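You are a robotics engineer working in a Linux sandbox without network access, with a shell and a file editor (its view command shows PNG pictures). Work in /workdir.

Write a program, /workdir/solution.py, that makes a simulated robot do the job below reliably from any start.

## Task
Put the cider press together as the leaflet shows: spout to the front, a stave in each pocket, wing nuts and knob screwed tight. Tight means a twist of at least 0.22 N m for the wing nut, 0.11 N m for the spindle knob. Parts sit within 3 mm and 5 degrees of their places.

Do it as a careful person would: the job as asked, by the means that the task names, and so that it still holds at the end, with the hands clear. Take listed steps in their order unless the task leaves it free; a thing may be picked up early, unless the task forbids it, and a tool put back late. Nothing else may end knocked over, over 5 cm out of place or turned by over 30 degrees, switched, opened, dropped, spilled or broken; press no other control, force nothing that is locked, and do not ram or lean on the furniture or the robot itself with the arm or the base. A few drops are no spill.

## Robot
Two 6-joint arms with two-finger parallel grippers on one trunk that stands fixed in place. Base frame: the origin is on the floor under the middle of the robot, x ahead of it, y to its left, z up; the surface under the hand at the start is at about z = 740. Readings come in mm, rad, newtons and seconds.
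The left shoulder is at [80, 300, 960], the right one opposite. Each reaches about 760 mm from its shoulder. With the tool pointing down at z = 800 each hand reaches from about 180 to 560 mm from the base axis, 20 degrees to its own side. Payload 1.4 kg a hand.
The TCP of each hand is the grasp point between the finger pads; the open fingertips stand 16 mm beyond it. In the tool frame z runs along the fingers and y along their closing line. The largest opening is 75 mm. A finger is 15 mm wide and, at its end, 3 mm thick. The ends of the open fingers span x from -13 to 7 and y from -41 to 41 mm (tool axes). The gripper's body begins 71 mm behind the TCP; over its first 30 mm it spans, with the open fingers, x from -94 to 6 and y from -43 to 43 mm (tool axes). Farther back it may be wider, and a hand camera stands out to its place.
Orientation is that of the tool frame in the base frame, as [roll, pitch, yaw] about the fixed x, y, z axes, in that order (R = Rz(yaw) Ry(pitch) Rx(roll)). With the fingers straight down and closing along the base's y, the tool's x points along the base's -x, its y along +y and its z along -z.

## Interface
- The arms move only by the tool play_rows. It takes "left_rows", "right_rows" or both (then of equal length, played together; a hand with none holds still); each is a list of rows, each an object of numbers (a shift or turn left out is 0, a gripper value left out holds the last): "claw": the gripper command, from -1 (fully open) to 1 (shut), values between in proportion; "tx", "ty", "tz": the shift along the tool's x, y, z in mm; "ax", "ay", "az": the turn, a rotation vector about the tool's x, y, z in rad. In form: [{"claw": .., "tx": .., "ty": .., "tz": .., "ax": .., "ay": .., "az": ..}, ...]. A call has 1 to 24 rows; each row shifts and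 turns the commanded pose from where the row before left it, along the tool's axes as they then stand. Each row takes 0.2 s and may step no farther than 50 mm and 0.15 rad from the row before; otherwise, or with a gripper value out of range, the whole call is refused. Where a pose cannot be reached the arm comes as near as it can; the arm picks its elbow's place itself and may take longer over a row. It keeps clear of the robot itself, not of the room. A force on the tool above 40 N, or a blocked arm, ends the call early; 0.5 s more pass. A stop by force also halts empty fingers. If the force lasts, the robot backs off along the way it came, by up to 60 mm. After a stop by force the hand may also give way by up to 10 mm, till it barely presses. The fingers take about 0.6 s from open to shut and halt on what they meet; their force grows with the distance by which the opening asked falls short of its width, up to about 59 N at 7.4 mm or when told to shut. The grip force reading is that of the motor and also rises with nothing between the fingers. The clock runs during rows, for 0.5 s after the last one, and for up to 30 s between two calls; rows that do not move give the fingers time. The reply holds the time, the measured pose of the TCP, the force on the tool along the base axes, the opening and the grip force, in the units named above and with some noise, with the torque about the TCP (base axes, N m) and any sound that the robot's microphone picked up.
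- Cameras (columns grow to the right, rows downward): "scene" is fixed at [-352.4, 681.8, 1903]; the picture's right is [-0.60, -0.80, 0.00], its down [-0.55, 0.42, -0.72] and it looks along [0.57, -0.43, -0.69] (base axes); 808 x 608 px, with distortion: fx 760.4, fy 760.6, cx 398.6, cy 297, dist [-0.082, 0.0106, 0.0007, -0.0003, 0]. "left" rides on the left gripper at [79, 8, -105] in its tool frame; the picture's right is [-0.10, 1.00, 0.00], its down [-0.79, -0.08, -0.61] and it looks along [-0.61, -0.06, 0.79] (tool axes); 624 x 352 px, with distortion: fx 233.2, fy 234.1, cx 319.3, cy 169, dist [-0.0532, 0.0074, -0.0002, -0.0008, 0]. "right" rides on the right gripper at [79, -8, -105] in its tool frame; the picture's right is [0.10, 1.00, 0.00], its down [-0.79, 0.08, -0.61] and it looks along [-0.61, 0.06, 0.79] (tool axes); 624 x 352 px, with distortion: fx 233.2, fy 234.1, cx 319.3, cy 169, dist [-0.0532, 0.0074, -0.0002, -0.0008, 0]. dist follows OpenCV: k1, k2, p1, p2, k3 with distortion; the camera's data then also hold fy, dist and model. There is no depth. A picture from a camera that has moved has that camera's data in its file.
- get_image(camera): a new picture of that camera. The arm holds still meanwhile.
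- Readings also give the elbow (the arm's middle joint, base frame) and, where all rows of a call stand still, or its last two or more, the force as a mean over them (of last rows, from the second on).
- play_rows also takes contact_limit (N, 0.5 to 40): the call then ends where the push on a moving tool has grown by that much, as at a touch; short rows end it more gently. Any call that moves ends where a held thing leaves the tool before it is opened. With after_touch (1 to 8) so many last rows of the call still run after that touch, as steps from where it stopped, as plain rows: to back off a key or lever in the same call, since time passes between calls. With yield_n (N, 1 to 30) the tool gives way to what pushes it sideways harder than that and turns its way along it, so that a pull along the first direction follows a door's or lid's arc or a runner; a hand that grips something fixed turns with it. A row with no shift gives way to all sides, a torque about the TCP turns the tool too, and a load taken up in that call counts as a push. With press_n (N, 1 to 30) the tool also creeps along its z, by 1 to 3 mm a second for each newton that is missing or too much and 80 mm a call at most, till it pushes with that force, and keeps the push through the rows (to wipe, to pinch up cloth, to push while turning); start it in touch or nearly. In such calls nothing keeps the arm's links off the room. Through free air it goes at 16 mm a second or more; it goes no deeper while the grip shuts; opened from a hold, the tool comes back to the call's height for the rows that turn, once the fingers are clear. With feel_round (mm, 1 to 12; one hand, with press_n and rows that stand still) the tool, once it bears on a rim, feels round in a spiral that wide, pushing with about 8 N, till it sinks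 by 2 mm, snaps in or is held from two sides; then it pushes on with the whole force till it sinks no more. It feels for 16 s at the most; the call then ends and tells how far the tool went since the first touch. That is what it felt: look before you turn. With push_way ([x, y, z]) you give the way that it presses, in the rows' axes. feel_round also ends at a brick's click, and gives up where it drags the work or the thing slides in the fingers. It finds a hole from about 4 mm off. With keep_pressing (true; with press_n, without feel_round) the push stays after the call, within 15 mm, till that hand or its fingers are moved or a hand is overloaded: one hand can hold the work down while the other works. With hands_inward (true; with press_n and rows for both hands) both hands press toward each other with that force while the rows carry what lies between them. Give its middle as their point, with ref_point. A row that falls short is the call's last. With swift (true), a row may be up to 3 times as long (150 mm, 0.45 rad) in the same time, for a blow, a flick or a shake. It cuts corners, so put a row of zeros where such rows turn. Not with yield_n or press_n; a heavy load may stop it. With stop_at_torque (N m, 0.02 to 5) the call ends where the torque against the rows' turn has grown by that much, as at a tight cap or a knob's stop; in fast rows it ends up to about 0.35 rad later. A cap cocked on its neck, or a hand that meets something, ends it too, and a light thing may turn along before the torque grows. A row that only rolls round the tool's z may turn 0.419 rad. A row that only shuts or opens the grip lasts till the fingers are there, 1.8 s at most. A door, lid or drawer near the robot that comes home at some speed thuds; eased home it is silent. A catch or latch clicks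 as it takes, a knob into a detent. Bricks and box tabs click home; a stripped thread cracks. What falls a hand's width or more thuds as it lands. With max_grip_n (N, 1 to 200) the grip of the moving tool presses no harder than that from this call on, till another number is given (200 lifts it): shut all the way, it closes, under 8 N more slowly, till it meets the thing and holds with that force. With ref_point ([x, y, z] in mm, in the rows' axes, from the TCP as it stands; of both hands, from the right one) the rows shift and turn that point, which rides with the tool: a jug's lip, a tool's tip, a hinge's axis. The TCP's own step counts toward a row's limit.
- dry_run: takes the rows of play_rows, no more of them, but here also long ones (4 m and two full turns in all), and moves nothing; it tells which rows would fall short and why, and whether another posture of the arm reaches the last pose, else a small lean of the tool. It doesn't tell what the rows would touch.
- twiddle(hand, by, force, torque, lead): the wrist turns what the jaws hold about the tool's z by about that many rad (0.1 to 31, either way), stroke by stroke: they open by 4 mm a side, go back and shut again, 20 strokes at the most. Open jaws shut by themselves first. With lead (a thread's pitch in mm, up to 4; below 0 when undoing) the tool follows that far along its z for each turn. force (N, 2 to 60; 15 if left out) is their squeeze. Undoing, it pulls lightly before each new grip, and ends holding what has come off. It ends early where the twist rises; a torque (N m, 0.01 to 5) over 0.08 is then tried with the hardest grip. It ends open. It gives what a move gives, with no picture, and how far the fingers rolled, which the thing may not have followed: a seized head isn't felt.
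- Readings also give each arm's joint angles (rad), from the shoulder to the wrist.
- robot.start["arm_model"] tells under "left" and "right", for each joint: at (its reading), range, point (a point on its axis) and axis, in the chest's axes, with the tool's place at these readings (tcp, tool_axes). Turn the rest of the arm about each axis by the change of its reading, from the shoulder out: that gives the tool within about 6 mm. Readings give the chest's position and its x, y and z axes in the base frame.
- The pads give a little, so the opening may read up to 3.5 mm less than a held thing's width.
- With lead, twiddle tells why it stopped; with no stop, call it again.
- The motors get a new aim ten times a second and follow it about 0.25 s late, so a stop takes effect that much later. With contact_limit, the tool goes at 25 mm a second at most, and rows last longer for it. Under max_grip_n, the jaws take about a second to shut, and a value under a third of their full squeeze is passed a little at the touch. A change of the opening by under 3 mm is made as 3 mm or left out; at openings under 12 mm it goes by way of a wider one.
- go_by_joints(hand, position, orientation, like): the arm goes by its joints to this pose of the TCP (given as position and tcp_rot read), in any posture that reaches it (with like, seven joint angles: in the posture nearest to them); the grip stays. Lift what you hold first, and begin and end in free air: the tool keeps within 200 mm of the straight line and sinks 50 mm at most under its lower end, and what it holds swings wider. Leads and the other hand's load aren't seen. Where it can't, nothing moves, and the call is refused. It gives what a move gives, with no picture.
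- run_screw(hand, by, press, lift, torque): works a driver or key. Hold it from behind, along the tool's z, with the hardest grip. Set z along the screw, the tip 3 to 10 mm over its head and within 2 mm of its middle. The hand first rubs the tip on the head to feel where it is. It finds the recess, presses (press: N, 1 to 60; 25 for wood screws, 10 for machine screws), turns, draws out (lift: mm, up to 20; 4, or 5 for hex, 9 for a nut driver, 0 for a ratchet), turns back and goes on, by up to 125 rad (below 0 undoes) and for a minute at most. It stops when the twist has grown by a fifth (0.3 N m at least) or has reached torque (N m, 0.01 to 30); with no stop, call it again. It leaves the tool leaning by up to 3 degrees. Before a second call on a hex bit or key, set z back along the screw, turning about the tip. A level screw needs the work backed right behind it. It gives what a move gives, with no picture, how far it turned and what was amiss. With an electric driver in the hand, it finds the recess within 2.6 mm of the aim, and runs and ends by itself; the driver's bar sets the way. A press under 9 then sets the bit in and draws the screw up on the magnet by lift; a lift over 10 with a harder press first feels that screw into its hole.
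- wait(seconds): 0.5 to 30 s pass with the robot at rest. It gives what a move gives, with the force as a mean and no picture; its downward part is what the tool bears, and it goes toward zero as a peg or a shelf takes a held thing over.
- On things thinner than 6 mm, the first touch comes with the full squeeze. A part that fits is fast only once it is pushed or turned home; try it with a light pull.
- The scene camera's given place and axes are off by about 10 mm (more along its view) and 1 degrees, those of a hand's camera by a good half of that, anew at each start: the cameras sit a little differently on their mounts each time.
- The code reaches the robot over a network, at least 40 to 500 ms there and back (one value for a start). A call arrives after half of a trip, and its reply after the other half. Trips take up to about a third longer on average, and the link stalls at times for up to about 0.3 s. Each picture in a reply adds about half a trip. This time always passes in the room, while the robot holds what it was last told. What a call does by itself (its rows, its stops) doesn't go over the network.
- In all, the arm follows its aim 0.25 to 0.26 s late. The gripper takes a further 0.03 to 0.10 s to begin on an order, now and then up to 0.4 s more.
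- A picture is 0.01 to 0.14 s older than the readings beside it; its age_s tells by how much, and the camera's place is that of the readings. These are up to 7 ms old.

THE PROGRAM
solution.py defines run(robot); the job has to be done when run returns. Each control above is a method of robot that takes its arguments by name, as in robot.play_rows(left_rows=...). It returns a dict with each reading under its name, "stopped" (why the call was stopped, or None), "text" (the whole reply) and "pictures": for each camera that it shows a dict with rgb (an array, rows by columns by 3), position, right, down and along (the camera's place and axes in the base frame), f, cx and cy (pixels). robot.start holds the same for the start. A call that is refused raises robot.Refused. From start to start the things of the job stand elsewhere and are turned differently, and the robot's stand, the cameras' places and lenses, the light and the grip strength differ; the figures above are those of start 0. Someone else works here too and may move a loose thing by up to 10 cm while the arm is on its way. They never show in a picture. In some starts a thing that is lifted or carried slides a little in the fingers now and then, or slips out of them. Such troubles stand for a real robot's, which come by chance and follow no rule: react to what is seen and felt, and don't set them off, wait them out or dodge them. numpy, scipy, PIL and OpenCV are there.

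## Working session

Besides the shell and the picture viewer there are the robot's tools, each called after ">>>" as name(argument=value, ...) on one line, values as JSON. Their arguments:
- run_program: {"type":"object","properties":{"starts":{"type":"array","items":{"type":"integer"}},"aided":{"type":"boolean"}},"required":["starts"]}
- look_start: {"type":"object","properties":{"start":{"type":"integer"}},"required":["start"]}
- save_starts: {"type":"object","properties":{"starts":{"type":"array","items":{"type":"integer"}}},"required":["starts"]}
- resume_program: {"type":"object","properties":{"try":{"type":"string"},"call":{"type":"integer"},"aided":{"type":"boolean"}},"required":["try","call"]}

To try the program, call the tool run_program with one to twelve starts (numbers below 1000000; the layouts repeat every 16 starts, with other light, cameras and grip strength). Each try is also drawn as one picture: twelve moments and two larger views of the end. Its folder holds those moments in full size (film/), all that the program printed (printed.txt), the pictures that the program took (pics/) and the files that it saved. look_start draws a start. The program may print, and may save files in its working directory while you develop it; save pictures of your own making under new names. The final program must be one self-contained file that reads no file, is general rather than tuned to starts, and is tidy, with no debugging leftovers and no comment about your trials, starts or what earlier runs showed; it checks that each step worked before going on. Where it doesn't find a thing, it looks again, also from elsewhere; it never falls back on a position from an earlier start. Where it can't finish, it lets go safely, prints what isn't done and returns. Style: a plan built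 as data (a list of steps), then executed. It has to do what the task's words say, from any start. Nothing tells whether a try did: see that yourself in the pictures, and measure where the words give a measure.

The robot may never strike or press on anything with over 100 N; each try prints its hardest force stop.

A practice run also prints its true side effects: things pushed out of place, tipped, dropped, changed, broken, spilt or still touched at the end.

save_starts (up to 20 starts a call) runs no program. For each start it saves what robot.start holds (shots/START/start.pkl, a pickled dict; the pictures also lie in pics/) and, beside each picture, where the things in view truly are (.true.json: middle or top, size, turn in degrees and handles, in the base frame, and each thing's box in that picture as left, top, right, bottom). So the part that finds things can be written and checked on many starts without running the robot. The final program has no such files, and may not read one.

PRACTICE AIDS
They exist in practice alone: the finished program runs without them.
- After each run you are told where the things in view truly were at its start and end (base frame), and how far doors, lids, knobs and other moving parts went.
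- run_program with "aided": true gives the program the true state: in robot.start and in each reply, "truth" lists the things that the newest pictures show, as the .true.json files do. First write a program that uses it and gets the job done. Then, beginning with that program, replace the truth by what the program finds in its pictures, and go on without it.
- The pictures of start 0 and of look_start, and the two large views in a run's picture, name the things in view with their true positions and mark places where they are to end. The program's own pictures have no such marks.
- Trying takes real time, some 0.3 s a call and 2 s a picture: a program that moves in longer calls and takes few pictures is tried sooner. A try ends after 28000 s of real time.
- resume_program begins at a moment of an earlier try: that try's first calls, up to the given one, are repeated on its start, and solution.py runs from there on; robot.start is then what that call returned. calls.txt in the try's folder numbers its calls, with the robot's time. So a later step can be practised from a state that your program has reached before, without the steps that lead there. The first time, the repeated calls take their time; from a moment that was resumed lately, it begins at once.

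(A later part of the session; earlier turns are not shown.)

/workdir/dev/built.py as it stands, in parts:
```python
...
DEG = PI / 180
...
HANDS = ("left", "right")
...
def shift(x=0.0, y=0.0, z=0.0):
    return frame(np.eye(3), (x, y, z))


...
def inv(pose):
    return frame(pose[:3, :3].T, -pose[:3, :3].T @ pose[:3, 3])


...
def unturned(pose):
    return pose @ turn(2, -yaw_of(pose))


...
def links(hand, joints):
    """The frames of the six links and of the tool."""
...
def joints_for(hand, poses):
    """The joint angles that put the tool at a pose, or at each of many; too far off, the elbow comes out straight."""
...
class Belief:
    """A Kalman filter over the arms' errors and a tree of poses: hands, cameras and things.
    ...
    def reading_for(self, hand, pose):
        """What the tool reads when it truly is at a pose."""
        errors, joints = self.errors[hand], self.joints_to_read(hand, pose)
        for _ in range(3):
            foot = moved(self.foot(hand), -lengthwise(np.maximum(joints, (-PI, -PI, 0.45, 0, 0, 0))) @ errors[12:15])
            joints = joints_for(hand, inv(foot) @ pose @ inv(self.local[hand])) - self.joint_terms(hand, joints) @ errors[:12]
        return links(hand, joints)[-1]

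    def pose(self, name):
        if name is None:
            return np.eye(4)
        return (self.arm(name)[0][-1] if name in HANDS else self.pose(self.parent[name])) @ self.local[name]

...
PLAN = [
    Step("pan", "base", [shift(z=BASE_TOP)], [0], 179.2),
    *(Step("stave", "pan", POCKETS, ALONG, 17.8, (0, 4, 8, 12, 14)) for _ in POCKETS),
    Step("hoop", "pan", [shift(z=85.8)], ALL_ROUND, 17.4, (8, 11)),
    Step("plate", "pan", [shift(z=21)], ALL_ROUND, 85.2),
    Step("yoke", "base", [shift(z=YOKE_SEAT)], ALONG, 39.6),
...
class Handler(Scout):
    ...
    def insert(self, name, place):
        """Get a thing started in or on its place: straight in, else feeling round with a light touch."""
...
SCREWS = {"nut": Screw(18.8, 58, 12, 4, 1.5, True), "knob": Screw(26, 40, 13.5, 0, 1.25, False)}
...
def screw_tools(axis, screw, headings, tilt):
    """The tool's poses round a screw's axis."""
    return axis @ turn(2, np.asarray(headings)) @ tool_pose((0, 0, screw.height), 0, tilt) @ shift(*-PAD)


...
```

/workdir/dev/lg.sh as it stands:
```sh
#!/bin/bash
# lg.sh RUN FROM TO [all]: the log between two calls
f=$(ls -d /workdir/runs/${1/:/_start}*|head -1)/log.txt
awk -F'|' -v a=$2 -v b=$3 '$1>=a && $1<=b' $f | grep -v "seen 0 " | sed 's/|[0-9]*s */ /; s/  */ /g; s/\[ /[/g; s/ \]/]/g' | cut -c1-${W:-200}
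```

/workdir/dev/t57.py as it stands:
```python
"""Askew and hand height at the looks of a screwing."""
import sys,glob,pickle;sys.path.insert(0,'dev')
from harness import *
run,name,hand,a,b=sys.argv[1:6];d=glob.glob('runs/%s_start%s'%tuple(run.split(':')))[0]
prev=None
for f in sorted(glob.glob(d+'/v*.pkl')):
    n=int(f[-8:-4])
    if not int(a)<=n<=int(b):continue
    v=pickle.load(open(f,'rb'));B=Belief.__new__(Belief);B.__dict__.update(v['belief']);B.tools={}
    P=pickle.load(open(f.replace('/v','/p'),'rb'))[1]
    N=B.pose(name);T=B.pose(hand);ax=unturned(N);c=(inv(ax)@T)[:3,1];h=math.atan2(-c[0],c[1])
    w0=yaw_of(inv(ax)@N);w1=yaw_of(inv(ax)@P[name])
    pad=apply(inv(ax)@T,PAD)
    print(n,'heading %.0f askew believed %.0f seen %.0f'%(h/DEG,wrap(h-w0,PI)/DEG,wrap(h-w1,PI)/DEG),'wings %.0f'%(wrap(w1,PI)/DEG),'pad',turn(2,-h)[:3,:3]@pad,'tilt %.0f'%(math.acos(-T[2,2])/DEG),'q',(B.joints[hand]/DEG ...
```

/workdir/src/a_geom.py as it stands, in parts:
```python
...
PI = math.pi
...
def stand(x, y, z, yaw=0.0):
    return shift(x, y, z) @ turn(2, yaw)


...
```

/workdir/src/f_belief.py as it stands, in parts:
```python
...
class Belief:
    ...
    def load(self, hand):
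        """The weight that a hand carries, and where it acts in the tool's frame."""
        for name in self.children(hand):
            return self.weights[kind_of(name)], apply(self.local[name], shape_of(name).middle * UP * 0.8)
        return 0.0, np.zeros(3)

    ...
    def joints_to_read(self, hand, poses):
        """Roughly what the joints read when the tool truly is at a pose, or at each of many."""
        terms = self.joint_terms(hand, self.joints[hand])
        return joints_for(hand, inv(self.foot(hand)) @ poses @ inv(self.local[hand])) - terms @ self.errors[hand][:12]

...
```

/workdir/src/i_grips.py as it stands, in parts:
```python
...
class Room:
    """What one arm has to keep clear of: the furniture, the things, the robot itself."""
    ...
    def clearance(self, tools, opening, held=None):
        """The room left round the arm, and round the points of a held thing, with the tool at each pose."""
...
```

View /workdir/view/a.png

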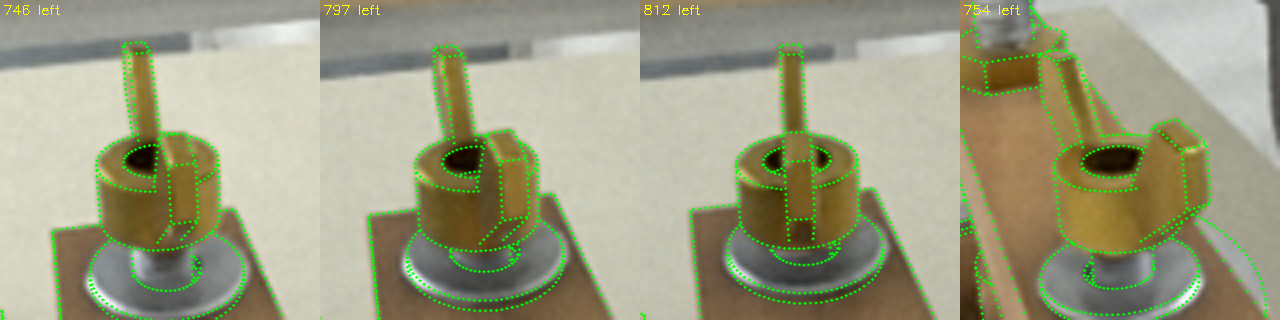

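```bash
cd /workdir; grep -n -E "stopped|reach" runs/044_start103/log.txt | cut -c1-330 | head; grep -E "stopped|reach" runs/040_start103/log.txt | awk -F'|' '$1<657' | cut -c1-330 | tail -5; cat > /tmp/t.py <<'E'
import sys,glob,pickle;sys.path.insert(0,'dev')
from harness import *
for c in sorted(glob.glob('runs/040_start103/c*.pkl'))[-4:]+sorted(glob.glob('runs/044_start103/c*.pkl')):
    n,k,j=pickle.load(open(c,'rb'))
    print(n,k,*[f"{h[0]} sag {(j['sag'][h]/DEG).round(1)} aim-meas {((joints_for(h,j['aim'][h])-j['belief'].joints[h])/DEG).round(1)}" for h in HANDS])
E
OMP_NUM_THREADS=1 python /tmp/t.py; sed -n '/    def read(/,/^$/p;/    def reading_for(/,/^$/p;/    def joints_to_read(/,/^$/p' src/f_belief.py
```

```text
555:998|1582s     play 24 {'stop_at_torque': 0.22} l [443.9 254.7 971.4] F[1.  0.2 1.7] T[0.06, 0.06, -0.07] w17.6 stopped in row 19 (left hand): the torque grew by the amount asked; the commanded pose is now the measured one
570:1008|1624s     play 24 {'stop_at_torque': 0.22} l [443.4 242.4 965.6] F[-5.   1.3  0.3] T[-0.06, -0.02, -0.02] w16.5 stopped in row 2 (left hand): the torque grew by the amount asked; the commanded pose is now the measured one
697:1065|1910s     play 1  r [ 433.6  166.4 1031.3] F[-5.4 -5.4 -2. ] T[0.02, 0.03, 0.0] w25.1 stopped in row 1 (right hand): the force on the tool passed its limit at 40 N (the readings are from after the stop); the commanded pose is now the measured one
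854:1169|2939s     play 20 {'stop_at_torque': 0.11} l [ 443.8  150.3 1015.8] F[1.9 0.1 2.3] T[0.17, 0.05, -0.15] w25.5 stopped in row 16 (left hand): the torque grew by the amount asked; the commanded pose is now the measured one
867:1177|2985s     play 20 {'stop_at_torque': 0.11} l [ 440.2  140.3 1015.4] F[-2.8  3.4 -1.7] T[-0.03, -0.15, -0.15] w25.7 stopped in row 2 (left hand): the torque grew by the amount asked; the commanded pose is now the measured one
366|1070s     play 24  l [489.1 524.8 920.4] F[ 0.8 -0.7 -1.2] T[0.1, -0.04, 0.06] w0.0 stopped in row 6 (left hand): the held thing left the tool; the commanded pose is now the measured one
414|1224s     play 24  l [341.5 606.2 973.8] F[-1.3 -0.5  0.7] T[-0.05, 0.01, -0.03] w0.0 heard: thud stopped in row 7 (left hand): the held thing left the tool; the commanded pose is now the measured one
635|1984s     play 21 {'stop_at_torque': 0.22} l [447.1  44.4 965.9] F[ 2.4 -0.7  1.5] T[-0.04, 0.02, -0.05] w16.5 stopped in row 21 (left hand): the torque grew by the amount asked; the commanded pose is now the measured one
641|2008s     play 21 {'stop_at_torque': 0.22} l [440.9  39.4 967.4] F[-1.4  2.4 -2.4] T[0.34, 0.11, 0.06] w16.9 stopped in row 4 (left hand): the torque grew by the amount asked; the commanded pose is now the measured one
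649|2036s     play 21 {'stop_at_torque': 0.22} l [439.7  37.5 967.3] F[-1.   2.4  0.7] T[-0.03, 0.02, -0.16] w17.7 stopped in row 2 (left hand): the torque grew by the amount asked; the commanded pose is now the measured one
486 13 l sag [-0.   0.4 -0.9  0.7  0.1  0.1] aim-meas [ 0.   0.4 -1.2  0.9  0.3  0.2] r sag [-0.3 -0.4  0.7 -0.6 -0.8 -0.3] aim-meas [-0.2 -0.3  0.9 -0.6 -0.9 -0.2]
512 14 l sag [ 0.1  0.4 -0.1 -1.   0.2  0.2] aim-meas [ 0.3  0.7  0.2 -1.3  0.3  0.3] r sag [-0.3  0.2  0.   0.3 -0.6 -0.6] aim-meas [-0.2  0.5 -0.1  0.3 -0.6 -0.6]
539 15 l sag [-0.2  0.4 -0.9  0.5 -0.   0.1] aim-meas [-0.   0.2 -1.   0.7  0.1  0.3] r sag [-0.  -0.5  1.  -1.  -0.5  0. ] aim-meas [ 0.1 -0.5  1.6 -1.2 -0.4  0.2]
656 16 l sag [-0.   0.4 -0.9  0.2  0.1  0.9] aim-meas [-0.2  0.8 -1.2  0.4  0.   0.9] r sag [-1.   0.4  0.7 -0.8 -0.8 -1. ] aim-meas [-1.1  0.2  0.7 -0.8 -1.  -1.3]
1016 17 l sag [-0.2 -0.  -0.2  0.5 -0.2 -0.5] aim-meas [-0.3  0.3 -0.5  0.7 -0.1 -0.7] r sag [-0.1 -0.3  0.9 -0.8 -0.6 -0.2] aim-meas [-0.2 -0.3  0.8 -0.7 -0.6 -0.1]
1044 18 l sag [-0.2  0.   0.   0.2  0.1 -0.3] aim-meas [-0.3 -0.4 -0.   0.2 -0.1 -0.5] r sag [-0.4 -0.1  0.3 -0.8 -0.7 -0.3] aim-meas [-0.2 -0.   0.4 -0.7 -0.7 -0.3]
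1188 19 l sag [ 0.1 -0.1 -0.5  0.4 -0.2 -0.4] aim-meas [ 0.2  0.1 -0.8  0.6 -0.3 -0.4] r sag [ 0.1 -0.9 -1.   0.3 -0.5 -0.4] aim-meas [ 0.2 -1.  -0.9  0.2 -0.3 -0.3]
    def read(self, reply):
        """Take in the readings; the farther an arm went, the less of its unexplained error is left."""
        for hand in HANDS:
            joints, slot = joints_for(hand, tool_read(reply, hand)), self.slots[hand]
            went = joints - self.joints[hand]
            kept = math.exp(-length(went) / 0.25 - 0.15 * min(length(went) / 0.008, 1))
            self.local[hand] = step_of(six_of(self.local[hand]) * kept)
            self.cov[slot] *= kept
            self.cov[:, slot] *= kept
            self.cov[slot, slot] += (1 - kept ** 2) * UNEXPLAINED
            self.play[hand] = np.clip(self.play[hand] + went / (0.1 * DEG), -1, 1)
            self.joints[hand], self.opening[hand] = joints, reply[hand + "_grip_width"]
        self.tools = {}

    def joints_to_read(self, hand, poses):
        """Roughly what the joints read when the tool truly is at a pose, or at each of many."""
        terms = self.joint_terms(hand, self.joints[hand])
        return joints_for(hand, inv(self.foot(hand)) @ poses @ inv(self.local[hand])) - terms @ self.errors[hand][:12]

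    def reading_for(self, hand, pose):
        """What the tool reads when it truly is at a pose."""
        errors, joints = self.errors[hand], self.joints_to_read(hand, pose)
        for _ in range(3):
            foot = moved(self.foot(hand), -lengthwise(np.maximum(joints, (-PI, -PI, 0.45, 0, 0, 0))) @ errors[12:15])
            joints = joints_for(hand, inv(foot) @ pose @ inv(self.local[hand])) - self.joint_terms(hand, joints) @ errors[:12]
        return links(hand, joints)[-1]
```

```bash
cd /workdir; cat > /tmp/t.py <<'E'
import sys,glob,pickle;sys.path.insert(0,'dev')
from harness import *
d='runs/044_start103'
for n,h in ((740,-10),(746,85),(754,-100),(929,-10),(935,85)):
    v=pickle.load(open(d+'/v%04d.pkl'%n,'rb'));B=Belief.__new__(Belief);B.__dict__.update(v['belief']);B.tools={}
    seat=PLAN[15].seats[0];ht=(inv(seat)@B.local['nut 2'])[2,3]
    ax=unturned(B.pose('base')@seat)@shift(z=ht);T=screw_tools(ax,SCREWS['nut'],h*DEG,30*DEG)
    R=B.reading_for('left',T);print(n,'target reading',R[:3,3],'joints',joints_for('left',R)/DEG,'measured',links('left',B.joints['left'])[-1][:3,3],B.joints['left']/DEG,'true',B.pose('left')[:3,3],T[:3,3])
    print('    nut',B.pose('nut 2')[:3,3],'axis',ax[:3,3],'clear',Room(B,'left',['nut 2'],False).clearance(T[None],58))
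E
OMP_NUM_THREADS=1 python /tmp/t.py; sed -n 80,92p runs/044_start103/calls.txt | cut -c1-200; OMP_NUM_THREADS=1 python dev/t57.py 040:110 "nut 2" left 600 660 | head -8;  OMP_NUM_THREADS=1 python dev/t57.py 040:103 "nut 1" right 570 650 | head -8
```

```text
740 target reading [441.2 251.5 977.2] joints [ -7.7   4.8 103.2  39.9   0.2   4.2] measured [441.2 252.9 979.9] [ -7.3   4.6 102.9  40.2   0.4   4.1] true [438.7 259.9 974.4] [438.7 258.6 971.7]
    nut [443.9 257.9 953.8] axis [444.3 257.5 953.8] clear [13.4]
746 target reading [444.2 241.6 974.7] joints [-15.7  27.6  71.7  84.4 -30.8 -99.7] measured [447.5 238.5 984.4] [-15.7  27.1  70.   84.9 -30.1 -99.4] true [447.1 248.7 981.4] [443.8 251.8 971.8]
    nut [443.7 258.  953.9] axis [444.3 257.5 953.9] clear [11.3]
754 target reading [447.5 254.7 971.9] joints [ -0.7  27.7  71.7  84.5  28.2 103.3] measured [451.1 255.5 977.1] [ -0.5  27.8  70.4  84.8  28.2 103.2] true [449.  264.  976.4] [445.4 263.2 971.3]
    nut [444.5 257.8 953.3] axis [444.4 257.5 953.3] clear [17.]
929 target reading [441.  250.6 968.7] joints [ -7.8   5.  105.   37.9   0.1   4.1] measured [442.7 249.  974.4] [ -8.2   4.9 103.9  38.6  -0.3   3.8] true [441.  256.5 968.8] [439.3 258.  963.3]
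    nut [445.  257.2 945.4] axis [445.  257.  945.4] clear [4.9]
935 target reading [444.  241.8 966.1] joints [-15.7  27.4  74.   82.3 -30.9 -99.7] measured [452.8 239.8 976.6] [-15.7  27.4  71.5  82.5 -30.9 -99.7] true [453.3 249.3 973.4] [444.5 251.3 963.2]
    nut [445.  257.2 945.3] axis [445.  257.  945.3] clear [4.6]
80 192.3 s play_rows
81 194.4 s play_rows
82 200.1 s play_rows
83 201.9 s play_rows
84 207.6 s play_rows
85 208.8 s play_rows
86 210.7 s play_rows
87 212.5 s play_rows
88 218.2 s play_rows
89 218.5 s get_image
90 220.1 s play_rows
91 221.9 s play_rows
92 223.8 s play_rows
607 heading -47 askew believed 89 seen -49 wings 2 pad [-12.8   1.1  65.2] tilt 26 q [-30.  29.  59.  70.   8.  13.] z 213.7
610 heading -35 askew believed -78 seen -23 wings -12 pad [-11.3   3.1  49.5] tilt 40 q [-31.  12.  91.  38.   4.   1.] z 213.5
612 heading -35 askew believed -77 seen -22 wings -13 pad [-1.3  0.6 12.9] tilt 40 q [-31.  15.  96.  31.   4.   0.] z 213.2
617 heading -105 askew believed -2 seen -16 wings -89 pad [-0.1  0.  12.3] tilt 40 q [-22.  41.  54.  81.  41.  77.] z 212.4
622 heading -105 askew believed -24 seen -37 wings -68 pad [ 1.5  0.1 14. ] tilt 40 q [-22.  41.  54.  81.  42.  78.] z 211.7
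627 heading -105 askew believed -24 seen -35 wings -70 pad [-0.2  0.6 13.4] tilt 40 q [-22.  41.  55.  81.  41.  77.] z 211.1
632 heading -105 askew believed -24 seen -36 wings -69 pad [ 0.5 -0.4 12. ] tilt 40 q [-22.  41.  55.  80.  41.  77.] z 210.4
637 heading -105 askew believed -24 seen -36 wings -69 pad [ 1.2 -0.3 13.8] tilt 40 q [-22.  41.  55.  80.  42.  78.] z 209.7
570 heading 99 askew believed 40 seen -79 wings -2 pad [-64.6 -78.4  54.5] tilt 75 q [ 16.  46.  53.  47. -74. -64.] z 212.5
572 heading 99 askew believed 40 seen 51 wings 48 pad [-64.3 -78.5  54.7] tilt 75 q [ 16.  46.  53.  47. -74. -64.] z 212.4
575 heading -13 askew believed -73 seen -18 wings 5 pad [ -54.  -415.3  125.1] tilt 26 q [-11. -21.  98.  72.   0.   0.] z 213.1
577 heading -13 askew believed -73 seen -18 wings 5 pad [ -53.4 -415.7  124. ] tilt 26 q [-11. -21.  98.  72.   0.   0.] z 213.2
582 heading -13 askew believed 78 seen 57 wings -70 pad [ -54.7 -415.5  124.7] tilt 26 q [-11. -21.  98.  72.   0.   0.] z 212.5
587 heading -13 askew believed 73 seen 56 wings -69 pad [ -55. -416.  124.] tilt 26 q [-11. -21.  98.  72.   0.   0.] z 211.7
592 heading -13 askew believed 73 seen 55 wings -68 pad [ -53.8 -416.3  124.8] tilt 26 q [-11. -21.  98.  72.   0.   0.] z 210.9
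597 heading -13 askew believed 73 seen 55 wings -69 pad [ -53.8 -416.8  125.2] tilt 26 q [-11. -21.  98.  72.   0.   0.] z 210.0
```

```bash
cd /workdir; W=190 dev/lg.sh 044:103 656 736 | grep -vE "(ok|NO) sup" | cut -c1-110
```

```text
656 FETCH nut 2 left w 10 tilt 6 at [297.5 262.1 749.4]
656 travel left
657 play 24 l [348.8 231.6 928.3] F[2.2 -1.5 1.1] T[-0.02, 0.0, 0.04] w22.3
658 play 7 l [293.9 254.2 823.3] F[0.4 -0.2 0.5] T[0.0, 0.08, -0.03] w22.3
660 play 3 l [296.3 252.7 793.1] F[-1. 1. 1.] T[-0.02, 0.01, -0.03] w22.3
662 play 2 l [292.7 251.5 769.1] F[0.2 1.1 0.6] T[0.01, 0.04, 0.0] w22.3
663 play 1 l [297.3 249.8 771.6] F[4. 0.1 -2.4] T[-0.05, 0.05, -0.06] w22.3
664 play 1 l [294.5 251.6 770.6] F[0.8 -0.5 1.6] T[0.0, 0.1, -0.03] w22.3
665 play 1 l [295.7 252.6 772.2] F[0.7 -0.5 -1.4] T[-0.05, 0.04, -0.03] w22.3
666 play 1 l [295.6 252.8 772.5] F[-0.8 -0.3 -0.5] T[-0.01, -0.01, 0.01] w10.1
667 play 3 l [297.3 253.2 793.5] F[-1.3 0.2 -1.] T[-0.03, -0.04, -0.03] w10.1
668 hold nut 2 left True [-0.4 -0. 1.8] [-0.4 0.2 -0.2]
668 PUT nut 2 None [396.3 -64. 753.4] yaw -120 tilt 33 drop 0.0
668 travel left
669 play 20 l [386.4 -68.4 820.6] F[-1.6 0.8 2.3] T[0.09, 0.03, 0.02] w10.1
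670 hold nut 2 left True [0. 0.1 0.] [0.1 -0.1 -0.1]
671 play 3 l [380. -73.3 784.2] F[0. -0.2 1.1] T[0.11, 0.04, -0.03] w10.1
672 play 2 l [380.1 -73.8 779.2] F[-1.1 2.9 1.8] T[0.02, 0.02, -0.02] w10.1
673 play 1 l [381.9 -74.1 778.9] F[0.6 0.7 0.1] T[-0.02, -0.01, -0.01] w22.1
674 play 4 l [362.1 -60.2 818.8] F[1.6 -1.2 -0.7] T[-0.02, 0.0, -0.04] w22.1
675 off nut 2 [-3.5 -0.4 -0.3] [-1. -1.2 0.]
675 FETCH nut 2 right w 45 tilt 30 at [398.5 -61.2 753.3]
676 play 24 l [341.7 295.4 1050.3] F[1. -0.5 -0.1] T[0.04, -0.07, -0.05] w22.1
677 play 6 l [285.2 346.6 1082.7] F[-1.9 -0.9 -2.8] T[0.02, -0.1, -0.06] w22.1
678 play 1 l [293.3 349.2 1087.2] F[-1.4 -1.4 -3.3] T[0.03, -0.04, 0.02] w22.1
678 travel right
679 play 24 r [405.4 -121. 876.] F[-3.5 -3.8 0.3] T[0.07, 0.01, -0.01] w55.5
680 play 8 r [364.1 -36.3 806.2] F[0.8 0.8 1.8] T[-0.02, 0.03, -0.04] w55.5
682 play 3 r [365.7 -37.4 781.] F[-0.2 -0.4 0.7] T[0.01, 0.04, 0.01] w55.5
684 play 2 r [370.8 -40.3 761.2] F[2.3 1.2 -1.9] T[-0.03, 0.07, 0.01] w55.5
685 play 1 r [371.5 -40.8 760.7] F[-1.3 -1.3 1.4] T[0.05, 0.0, 0.0] w55.5
686 play 2 r [371.5 -40.9 760.2] F[-1.1 -0.9 3.5] T[0.06, 0.03, 0.04] w55.5
687 play 1 r [372.9 -40. 760.2] F[-0.4 -0.8 2.4] T[0.02, 0.05, 0.0] w44.4
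688 play 3 r [373.1 -41.5 780.5] F[-0.1 0.8 -2.1] T[-0.01, -0.06, 0.01] w44.4
689 hold nut 2 right True [1. 0.1 -0.9] [0.2 -0.4 -0.3]
689 PUT nut 2 yoke [0. -48. 43.6] yaw 105 tilt 92 drop 0.0
689 travel right
690 play 24 r [353.4 59.8 936.3] F[1.6 1.7 -2.] T[-0.03, 0.01, 0.01] w44.4
691 play 15 r [419.7 97.1 1015.1] F[-3.6 -4.6 0.8] T[-0.02, 0.01, 0.01] w44.4
692 hold nut 2 right True [0.1 -0. -0.1] [0.3 -1. 0.2]
693 play 3 r [418.8 99.5 981.8] F[0.8 -0.4 2.7] T[-0.06, 0.07, 0.0] w44.4
694 play 2 r [419.5 99.5 977.3] F[-0.9 -0.4 2.7] T[-0.07, 0.02, 0.02] w44.4
695 play 1 r [418.9 99. 976.8] F[0. 0.3 1.] T[-0.02, 0.04, 0.03] w56.4
696 play 4 r [385.4 88.2 1011.2] F[2.9 4.5 -2.8] T[0.04, -0.04, 0.05] w56.4
697 off nut 2 [-2.4 0.1 0.6] [-0.3 0.9 1.3]
697 FETCH nut 2 left w 45 tilt 50 at [445.3 105.6 942.1]
698 play 23 r [293.8 -346.2 1088.3] F[0.7 0.3 -1.9] T[-0.05, -0.05, 0.0] w56.4
698 travel left
699 play 15 l [418.5 90.1 1023.] F[-1.9 3.8 -2.] T[-0.03, 0.02, -0.06] w57.1
701 play 3 l [426.3 84.6 1000.6] F[-0.4 -0.6 1.9] T[0.01, 0.04, 0.02] w57.1
703 play 3 l [436.6 88.6 980.1] F[-0.1 0.3 1.] T[0.06, 0.02, 0.01] w57.1
704 play 1 l [436.2 89.1 975.] F[-4.2 3.7 -1.9] T[-0.02, -0.1, 0.07] w57.1
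705 play 1 l [436.8 89.1 976.4] F[-0.6 -0.4 -0.4] T[-0.03, -0.04, 0.0] w57.1
706 play 1 l [437.6 88.7 977.8] F[-0.5 0.2 -1.4] T[-0.03, -0.02, 0.01] w57.1
707 play 1 l [437.4 88.8 977.9] F[1.2 -0.6 -0.3] T[0.05, 0.02, 0.01] w44.3
708 play 3 l [440.2 87.7 1004.3] F[0.5 0.2 -0.8] T[-0.04, -0.05, 0.03] w44.3
709 hold nut 2 left True [3.5 -0.9 0.3] [-3.4 0.1 1.8]
709 PUT nut 2 base [0. 102. 213.1] yaw 135 tilt 50 drop 9
709 travel left
710 play 14 l [439.6 241.3 1018.3] F[1.2 -1.8 1.2] T[-0.01, 0.04, 0.06] w44.3
711 hold nut 2 left True [0.3 0.1 -0.5] [-0.1 -0.1 -0.1]
712 play 1 l [439.6 243.3 998.7] F[2.3 -1. 1.] T[0.04, 0.03, -0.01] w44.3
713 hold nut 2 left True [0.5 0.1 -0.7] [0.1 -0.1 0.]
714 play 24 r [469.1 103. 1017.8] F[1. 1.6 1.8] T[-0.03, 0.05, -0.02] w75.0
715 hold nut 2 right True [-0.2 0.1 0.5] [1.2 -0.2 0.9]
716 play 1 l [438.4 242.3 994.3] F[-1.2 1. -1.6] T[-0.04, -0.01, -0.04] w44.3
716 off nut 2 [-0.8 -1.5 7.2] [0.1 0.5 0.2]
717 play 1 l [438.2 240.6 995.7] F[1.5 0.8 0.4] T[-0.06, 0.07, 0.0] w44.3
717 off nut 2 [-1.9 -0.1 8.7] [0.1 0.6 0.1]
718 play 1 l [438.4 240.8 995.7] F[-0.5 1.7 -1.7] T[-0.02, 0.0, 0.01] w44.3
718 off nut 2 [-1.9 -0.4 8.7] [-0. 0.5 0.1]
719 play 6 l [436.6 239.5 989.5] F[1.3 -1.5 2.4] T[-0.04, 0.1, -0.04] w44.3
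720 play 10 l [436.6 249.3 990.6] F[2.1 -1.6 4.] T[0.01, 0.1, 0.07] w44.3
721 play 5 l [439.4 248.1 1003.5] F[-0.1 0.5 -0.3] T[-0.02, -0.02, 0.03] w44.3
722 play 8 l [439.8 241.4 1000.4] F[-4. 3.5 -2.5] T[0.0, 0.04, -0.03] w44.3
723 hold nut 2 left True [-0.1 0.1 0.4] [1.2 -0.2 0.9]
724 play 23 r [211.2 159.9 1004.6] F[0.5 3.7 0.9] T[-0.13, 0.02, 0.01] w75.0
725 hold nut 2 right True [-0. 0.1 0.6] [1.2 -0.2 1.]
726 play 1 l [438.3 241. 995.6] F[1.4 -1.8 0.9] T[0.04, 0.04, -0.04] w44.3
726 off nut 2 [-1.3 -0.9 8.4] [-0.2 0.3 0.]
727 play 1 l [438.8 240.7 993.8] F[-0.1 0.9 -1.1] T[-0.02, 0.06, -0.03] w44.3
727 off nut 2 [-1.8 -0.8 6.6] [-0.1 0. 0.]
728 play 1 l [437.8 240.6 994.8] F[1.8 -1.7 0.4] T[0.03, 0.07, -0.05] w44.3
728 off nut 2 [-1.2 -0.1 7.7] [-0.2 0.5 0.]
729 play 6 l [436.5 240.4 987.5] F[1.4 -1.1 3.6] T[0.01, 0.14, 0.0] w44.3
730 play 24 l [436.7 240.8 987.2] F[-1.4 -0.9 5.3] T[-0.02, 0.18, 0.01] w44.3
731 play 10 l [435.4 250.6 988.3] F[1.2 -0.7 4.8] T[0.05, 0.16, 0.11] w44.3
732 play 5 l [435.9 250.9 989.5] F[2.5 0.8 -6.7] T[-0.1, -0.12, -0.03] w44.3
733 play 1 l [435.9 251.1 989.] F[2. -0.3 2.3] T[0.04, 0.12, -0.02] w44.3
734 play 1 l [436.6 251. 990.] F[-0.4 -0.1 0.] T[0.04, -0.07, -0.01] w57.3
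735 play 4 l [416.8 250.4 1036.8] F[3.6 0.4 -0.8] T[0.02, -0.08, -0.06] w57.3
736 off nut 2 [0.9 0.5 0.5] [1. -1.1 -43.8]
736 travel left
```

```bash
cd /workdir; W=190 dev/lg.sh 044:103 1044 1082 | grep -vE "(ok|NO) sup" | cut -c1-130; grep -h -E "passed its limit" runs/040_*/log.txt | cut -c1-130
```

```text
1044 wait 0 {'seconds': 0.5} l [398.3 147.2 1047.7] F[-0.2 -0.5 0.3] T[0.0, 0.01, -0.03] w18.3 r [364.8 60.2 1043.2] F[-0.8 -0.6 -
1044 CHECKPOINT 18 
1044 FETCH knob right w 26 tilt 45 at [573.3 -213.1 740.]
1044 travel right
1045 play 24 r [539.2 -183.8 830.1] F[0.3 0.1 1.1] T[-0.03, 0.07, 0.02] w38.0
1046 play 2 r [542.5 -206.2 818.9] F[-4.7 -2.3 1.5] T[0.03, 0.03, 0.06] w38.0
1048 play 3 r [555.1 -214.1 793.1] F[-2.6 -0.3 0.3] T[-0.02, -0.06, -0.04] w38.0
1050 play 2 r [560. -218.4 770.7] F[-3.6 -0.7 2.] T[0.04, 0.03, -0.01] w38.0
1051 play 1 r [563.6 -217.5 771.8] F[-0.1 -0.4 -0.6] T[0.02, -0.04, -0.02] w38.0
1052 play 1 r [563.5 -214.3 771.4] F[-3.7 -1.2 0.9] T[0.01, -0.02, 0.03] w38.0
1053 play 1 r [563.4 -215.3 771.1] F[-0.4 -0.3 1.4] T[0.03, -0.04, 0.05] w38.0
1054 play 1 r [563.3 -215.5 771.1] F[-1.2 0.4 1.3] T[-0.02, -0.01, -0.03] w25.1
1055 play 3 r [563. -215.8 790.] F[3.5 0.3 -2.9] T[0.0, 0.03, 0.05] w25.1
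1056 hold knob right True [1.8 0.2 -0.8] [0.3 -0.3 0.2]
1056 PUT knob yoke [0. 0. 99.7] yaw 90 tilt 45 drop 6
1057 play 11 l [292.4 346.7 1088.7] F[0.8 -2.1 -0.2] T[0.04, -0.04, 0.08] w18.3
1057 travel right
1058 play 23 r [423.6 159.8 1055.8] F[-3.2 -3.9 -2.3] T[0.0, -0.01, 0.03] w25.1
1059 hold knob right True [0.2 -0. -0.3] [0.7 -0.3 1.]
1060 play 2 r [435.4 165.3 1058.9] F[-1.5 -0.9 6.6] T[-0.11, 0.08, -0.07] w25.1
1061 hold knob right True [0.1 -0.2 -0.6] [1.4 -0.2 2.3]
1062 play 17 l [338.2 162.9 1057.9] F[-0.9 0. 0.4] T[0.01, 0.05, 0.09] w74.8
1063 hold knob left True [0.8 -0.2 -1.6] [2.1 -0.3 2.7]
1064 play 1 r [438.6 166.9 1048.1] F[-10.6 -10.5 8.7] T[-0.21, 0.13, -0.17] w25.1
1064 off knob [3.9 7.5 12.1] [-0.2 -2.3 0.8]
1065 play 1 r [433.6 166.4 1031.3] F[-5.4 -5.4 -2.] T[0.02, 0.03, 0.0] w25.1 stopped in row 1 (right hand): the force on the tool 
1065 off knob [1.6 13.9 -4.4] [2. -0.8 2.2]
1066 play 2 r [436.6 164.4 1035.6] F[0.1 1.7 8.6] T[-0.1, 0.11, -0.05] w25.1
1066 off knob [1.7 9.2 0.9] [0.9 -0.8 1.5]
1067 play 6 r [440.6 164.4 1036.2] F[-20. -18.4 -0.2] T[-0.18, 0.08, -0.05] w25.1
1068 play 10 r [432.6 153.1 1007.2] F[-1.8 -1.9 0.2] T[-0.1, 0.17, 0.09] w25.0
1069 play 5 r [437.9 159.5 1032.3] F[-4.3 -3.5 1.3] T[0.28, 0.05, 0.03] w25.0
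1070 play 9 r [449. 163.5 1066.2] F[-1. -1. 10.9] T[-0.25, 0.3, -0.08] w24.9
1071 hold knob right True [0.7 -0.3 -1.6] [2.4 -0.4 2.9]
1072 play 11 l [495.6 235.4 1077.1] F[-1.8 -0.2 -1.4] T[0.01, 0.0, 0.0] w74.8
1073 hold knob left True [0.8 -0.2 -1.8] [2.8 -0.4 2.8]
1074 play 1 r [446.8 162.8 1035.1] F[-11.3 -9.9 2.7] T[-0.06, 0.09, -0.07] w24.9
1074 off knob [-0.2 -1. 0.4] [-0.9 -1.2 0.6]
1075 play 4 r [445.3 160.5 1023.5] F[-0.4 0.3 9.4] T[-0.13, 0.13, 0.02] w24.9
1076 play 24 r [448. 162.2 1034.8] F[-5.7 -4.1 6.7] T[-0.06, 0.09, -0.04] w24.9
1077 play 3 r [442.3 157.1 1015.8] F[-3. -3.4 -1.2] T[0.09, 0.06, 0.04] w24.9
1078 play 12 r [436.1 159.1 1029.5] F[3.2 5.7 6.7] T[-0.06, 0.29, 0.03] w24.9
1079 play 5 r [437.7 160.2 1033.8] F[-3. -2.9 -2.3] T[0.22, 0.02, 0.01] w24.9
1080 play 1 r [437.1 159.4 1033.5] F[5.4 7.9 5.6] T[-0.21, 0.2, 0.0] w24.9
1081 play 1 r [440.6 155.8 1025.6] F[1.7 2. 1.5] T[-0.05, 0.02, 0.01] w38.0
1082 play 5 r [421.2 137.8 1018.] F[-3. -3.7 -0.3] T[0.04, 0.0, -0.01] w37.8
996|2702s     play 23  r [597.8 -10.3 961.5] F[-8.7  0.  -2.5] T[0.15, 0.03, -0.08] w2.3 stops so far: 1, the hardest at 44 N stop
646|1858s     play 4  l [494.5  91.2 963.6] F[-4.4  2.   0. ] T[-0.34, -0.63, -0.02] w22.3 stops so far: 1, the hardest at 40 N st
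```

```bash
cd /workdir; cat > /tmp/t.py <<'E'
import sys,glob,pickle;sys.path.insert(0,'dev')
from harness import *
d='runs/044_start103'
for f in sorted(glob.glob(d+'/v10[5-8]*.pkl')):
    v=pickle.load(open(f,'rb'));B=Belief.__new__(Belief);B.__dict__.update(v['belief']);B.tools={}
    if B.parent['knob']!='right':continue
    T=B.pose('yoke')@stand(0,0,99.7+6,PI/2)@inv(B.local['knob'])
    print(f[-8:-4],'q',B.joints['right']/DEG,'target',joints_for('right',B.reading_for('right',T))/DEG,'rough',B.joints_to_read('right',T)/DEG,B.errors['right'][12:15])
E
OMP_NUM_THREADS=1 python /tmp/t.py; sed -n '/^def joint_torques/,/^$/p' src/a_geom.py; sed -n '/    def links_at(/,/^$/p;/    def arm(/,/^$/p' src/f_belief.py
```

```text
1056 q [ 14.1  39.9 108.9 -14.9  18.8  18.2] target [ 46.2  48.2  33.6  51.6 -20.5 -23. ] rough [ 46.2  46.9  36.4  50.2 -20.5 -23. ] [20.6  1.4 -2.4]
1059 q [ 47.8  48.1  29.2  56.4 -19.5 -22.2] target [ 46.3  50.4  28.9  54.5 -20.7 -23.3] rough [ 46.3  48.1  33.7  52.  -20.7 -23.3] [20.6  1.4 -2.4]
1061 q [ 46.5  53.2  20.2  58.7 -23.  -24.2] target [ 46.   55.6  18.7  60.2 -21.3 -24.5] rough [ 46.   49.9  30.2  54.3 -21.3 -24.5] [20.7  1.4 -2.5]
1063 q [ 46.5  55.6  18.9  60.5 -23.  -24.3] target [ 45.9  58.   13.8  62.9 -22.  -26. ] rough [ 45.9  50.3  29.4  55.  -22.  -26. ] [20.7  1.4 -2.5]
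1071 q [ 45.5  53.   20.3  56.5 -23.3 -26.8] target [ 45.8  58.2  13.8  63.2 -22.7 -26.6] rough [ 45.8  52.6  25.   57.5 -22.7 -26.6] [21.4  1.8 -2.5]
1073 q [ 45.4  54.1  23.4  56.7 -23.7 -27.2] target [ 45.8  58.2  13.8  63.3 -23.  -26.9] rough [ 45.8  53.3  23.6  58.4 -23.  -26.9] [21.4  1.8 -2.5]
def joint_torques(frames, point, force):
    """The torques (N m) that a force at a point of the tool's frame puts on the joints."""
    point = frames[-1][..., :3, :3] @ point + frames[-1][..., :3, 3]
    return np.stack([(np.cross(point - f[..., :3, 3], force) * f[..., :3, axis]).sum(-1)
                     for f, axis in zip(frames, JOINT_AXES)], -1) / 1000
    def arm(self, hand):
        """The true frames of an arm's links and tool, and how the tool moves with the arm's errors."""
        if hand not in self.tools:
            joints, errors = self.joints[hand], self.errors[hand]
            terms, lost = self.joint_terms(hand, joints), lengthwise(joints)
            foot = moved(self.foot(hand), -lost @ errors[12:15])
            frames = [foot @ f for f in links(hand, joints + terms @ errors[:12])]
            slopes = np.c_[joint_twists(frames) @ terms, adjoint(shift(*shoulder(hand)))[:, :5]]
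            slopes[:3, 12:15] -= lost
            self.tools[hand] = frames, slopes
        return self.tools[hand]

    def links_at(self, hand, joints):
        """Roughly the true frames of the links at other readings."""
        terms, foot = self.joint_terms(hand, joints if joints.ndim == 1 else self.joints[hand]), self.foot(hand)
        return [foot @ f for f in links(hand, joints + terms @ self.errors[hand][:12])]
```

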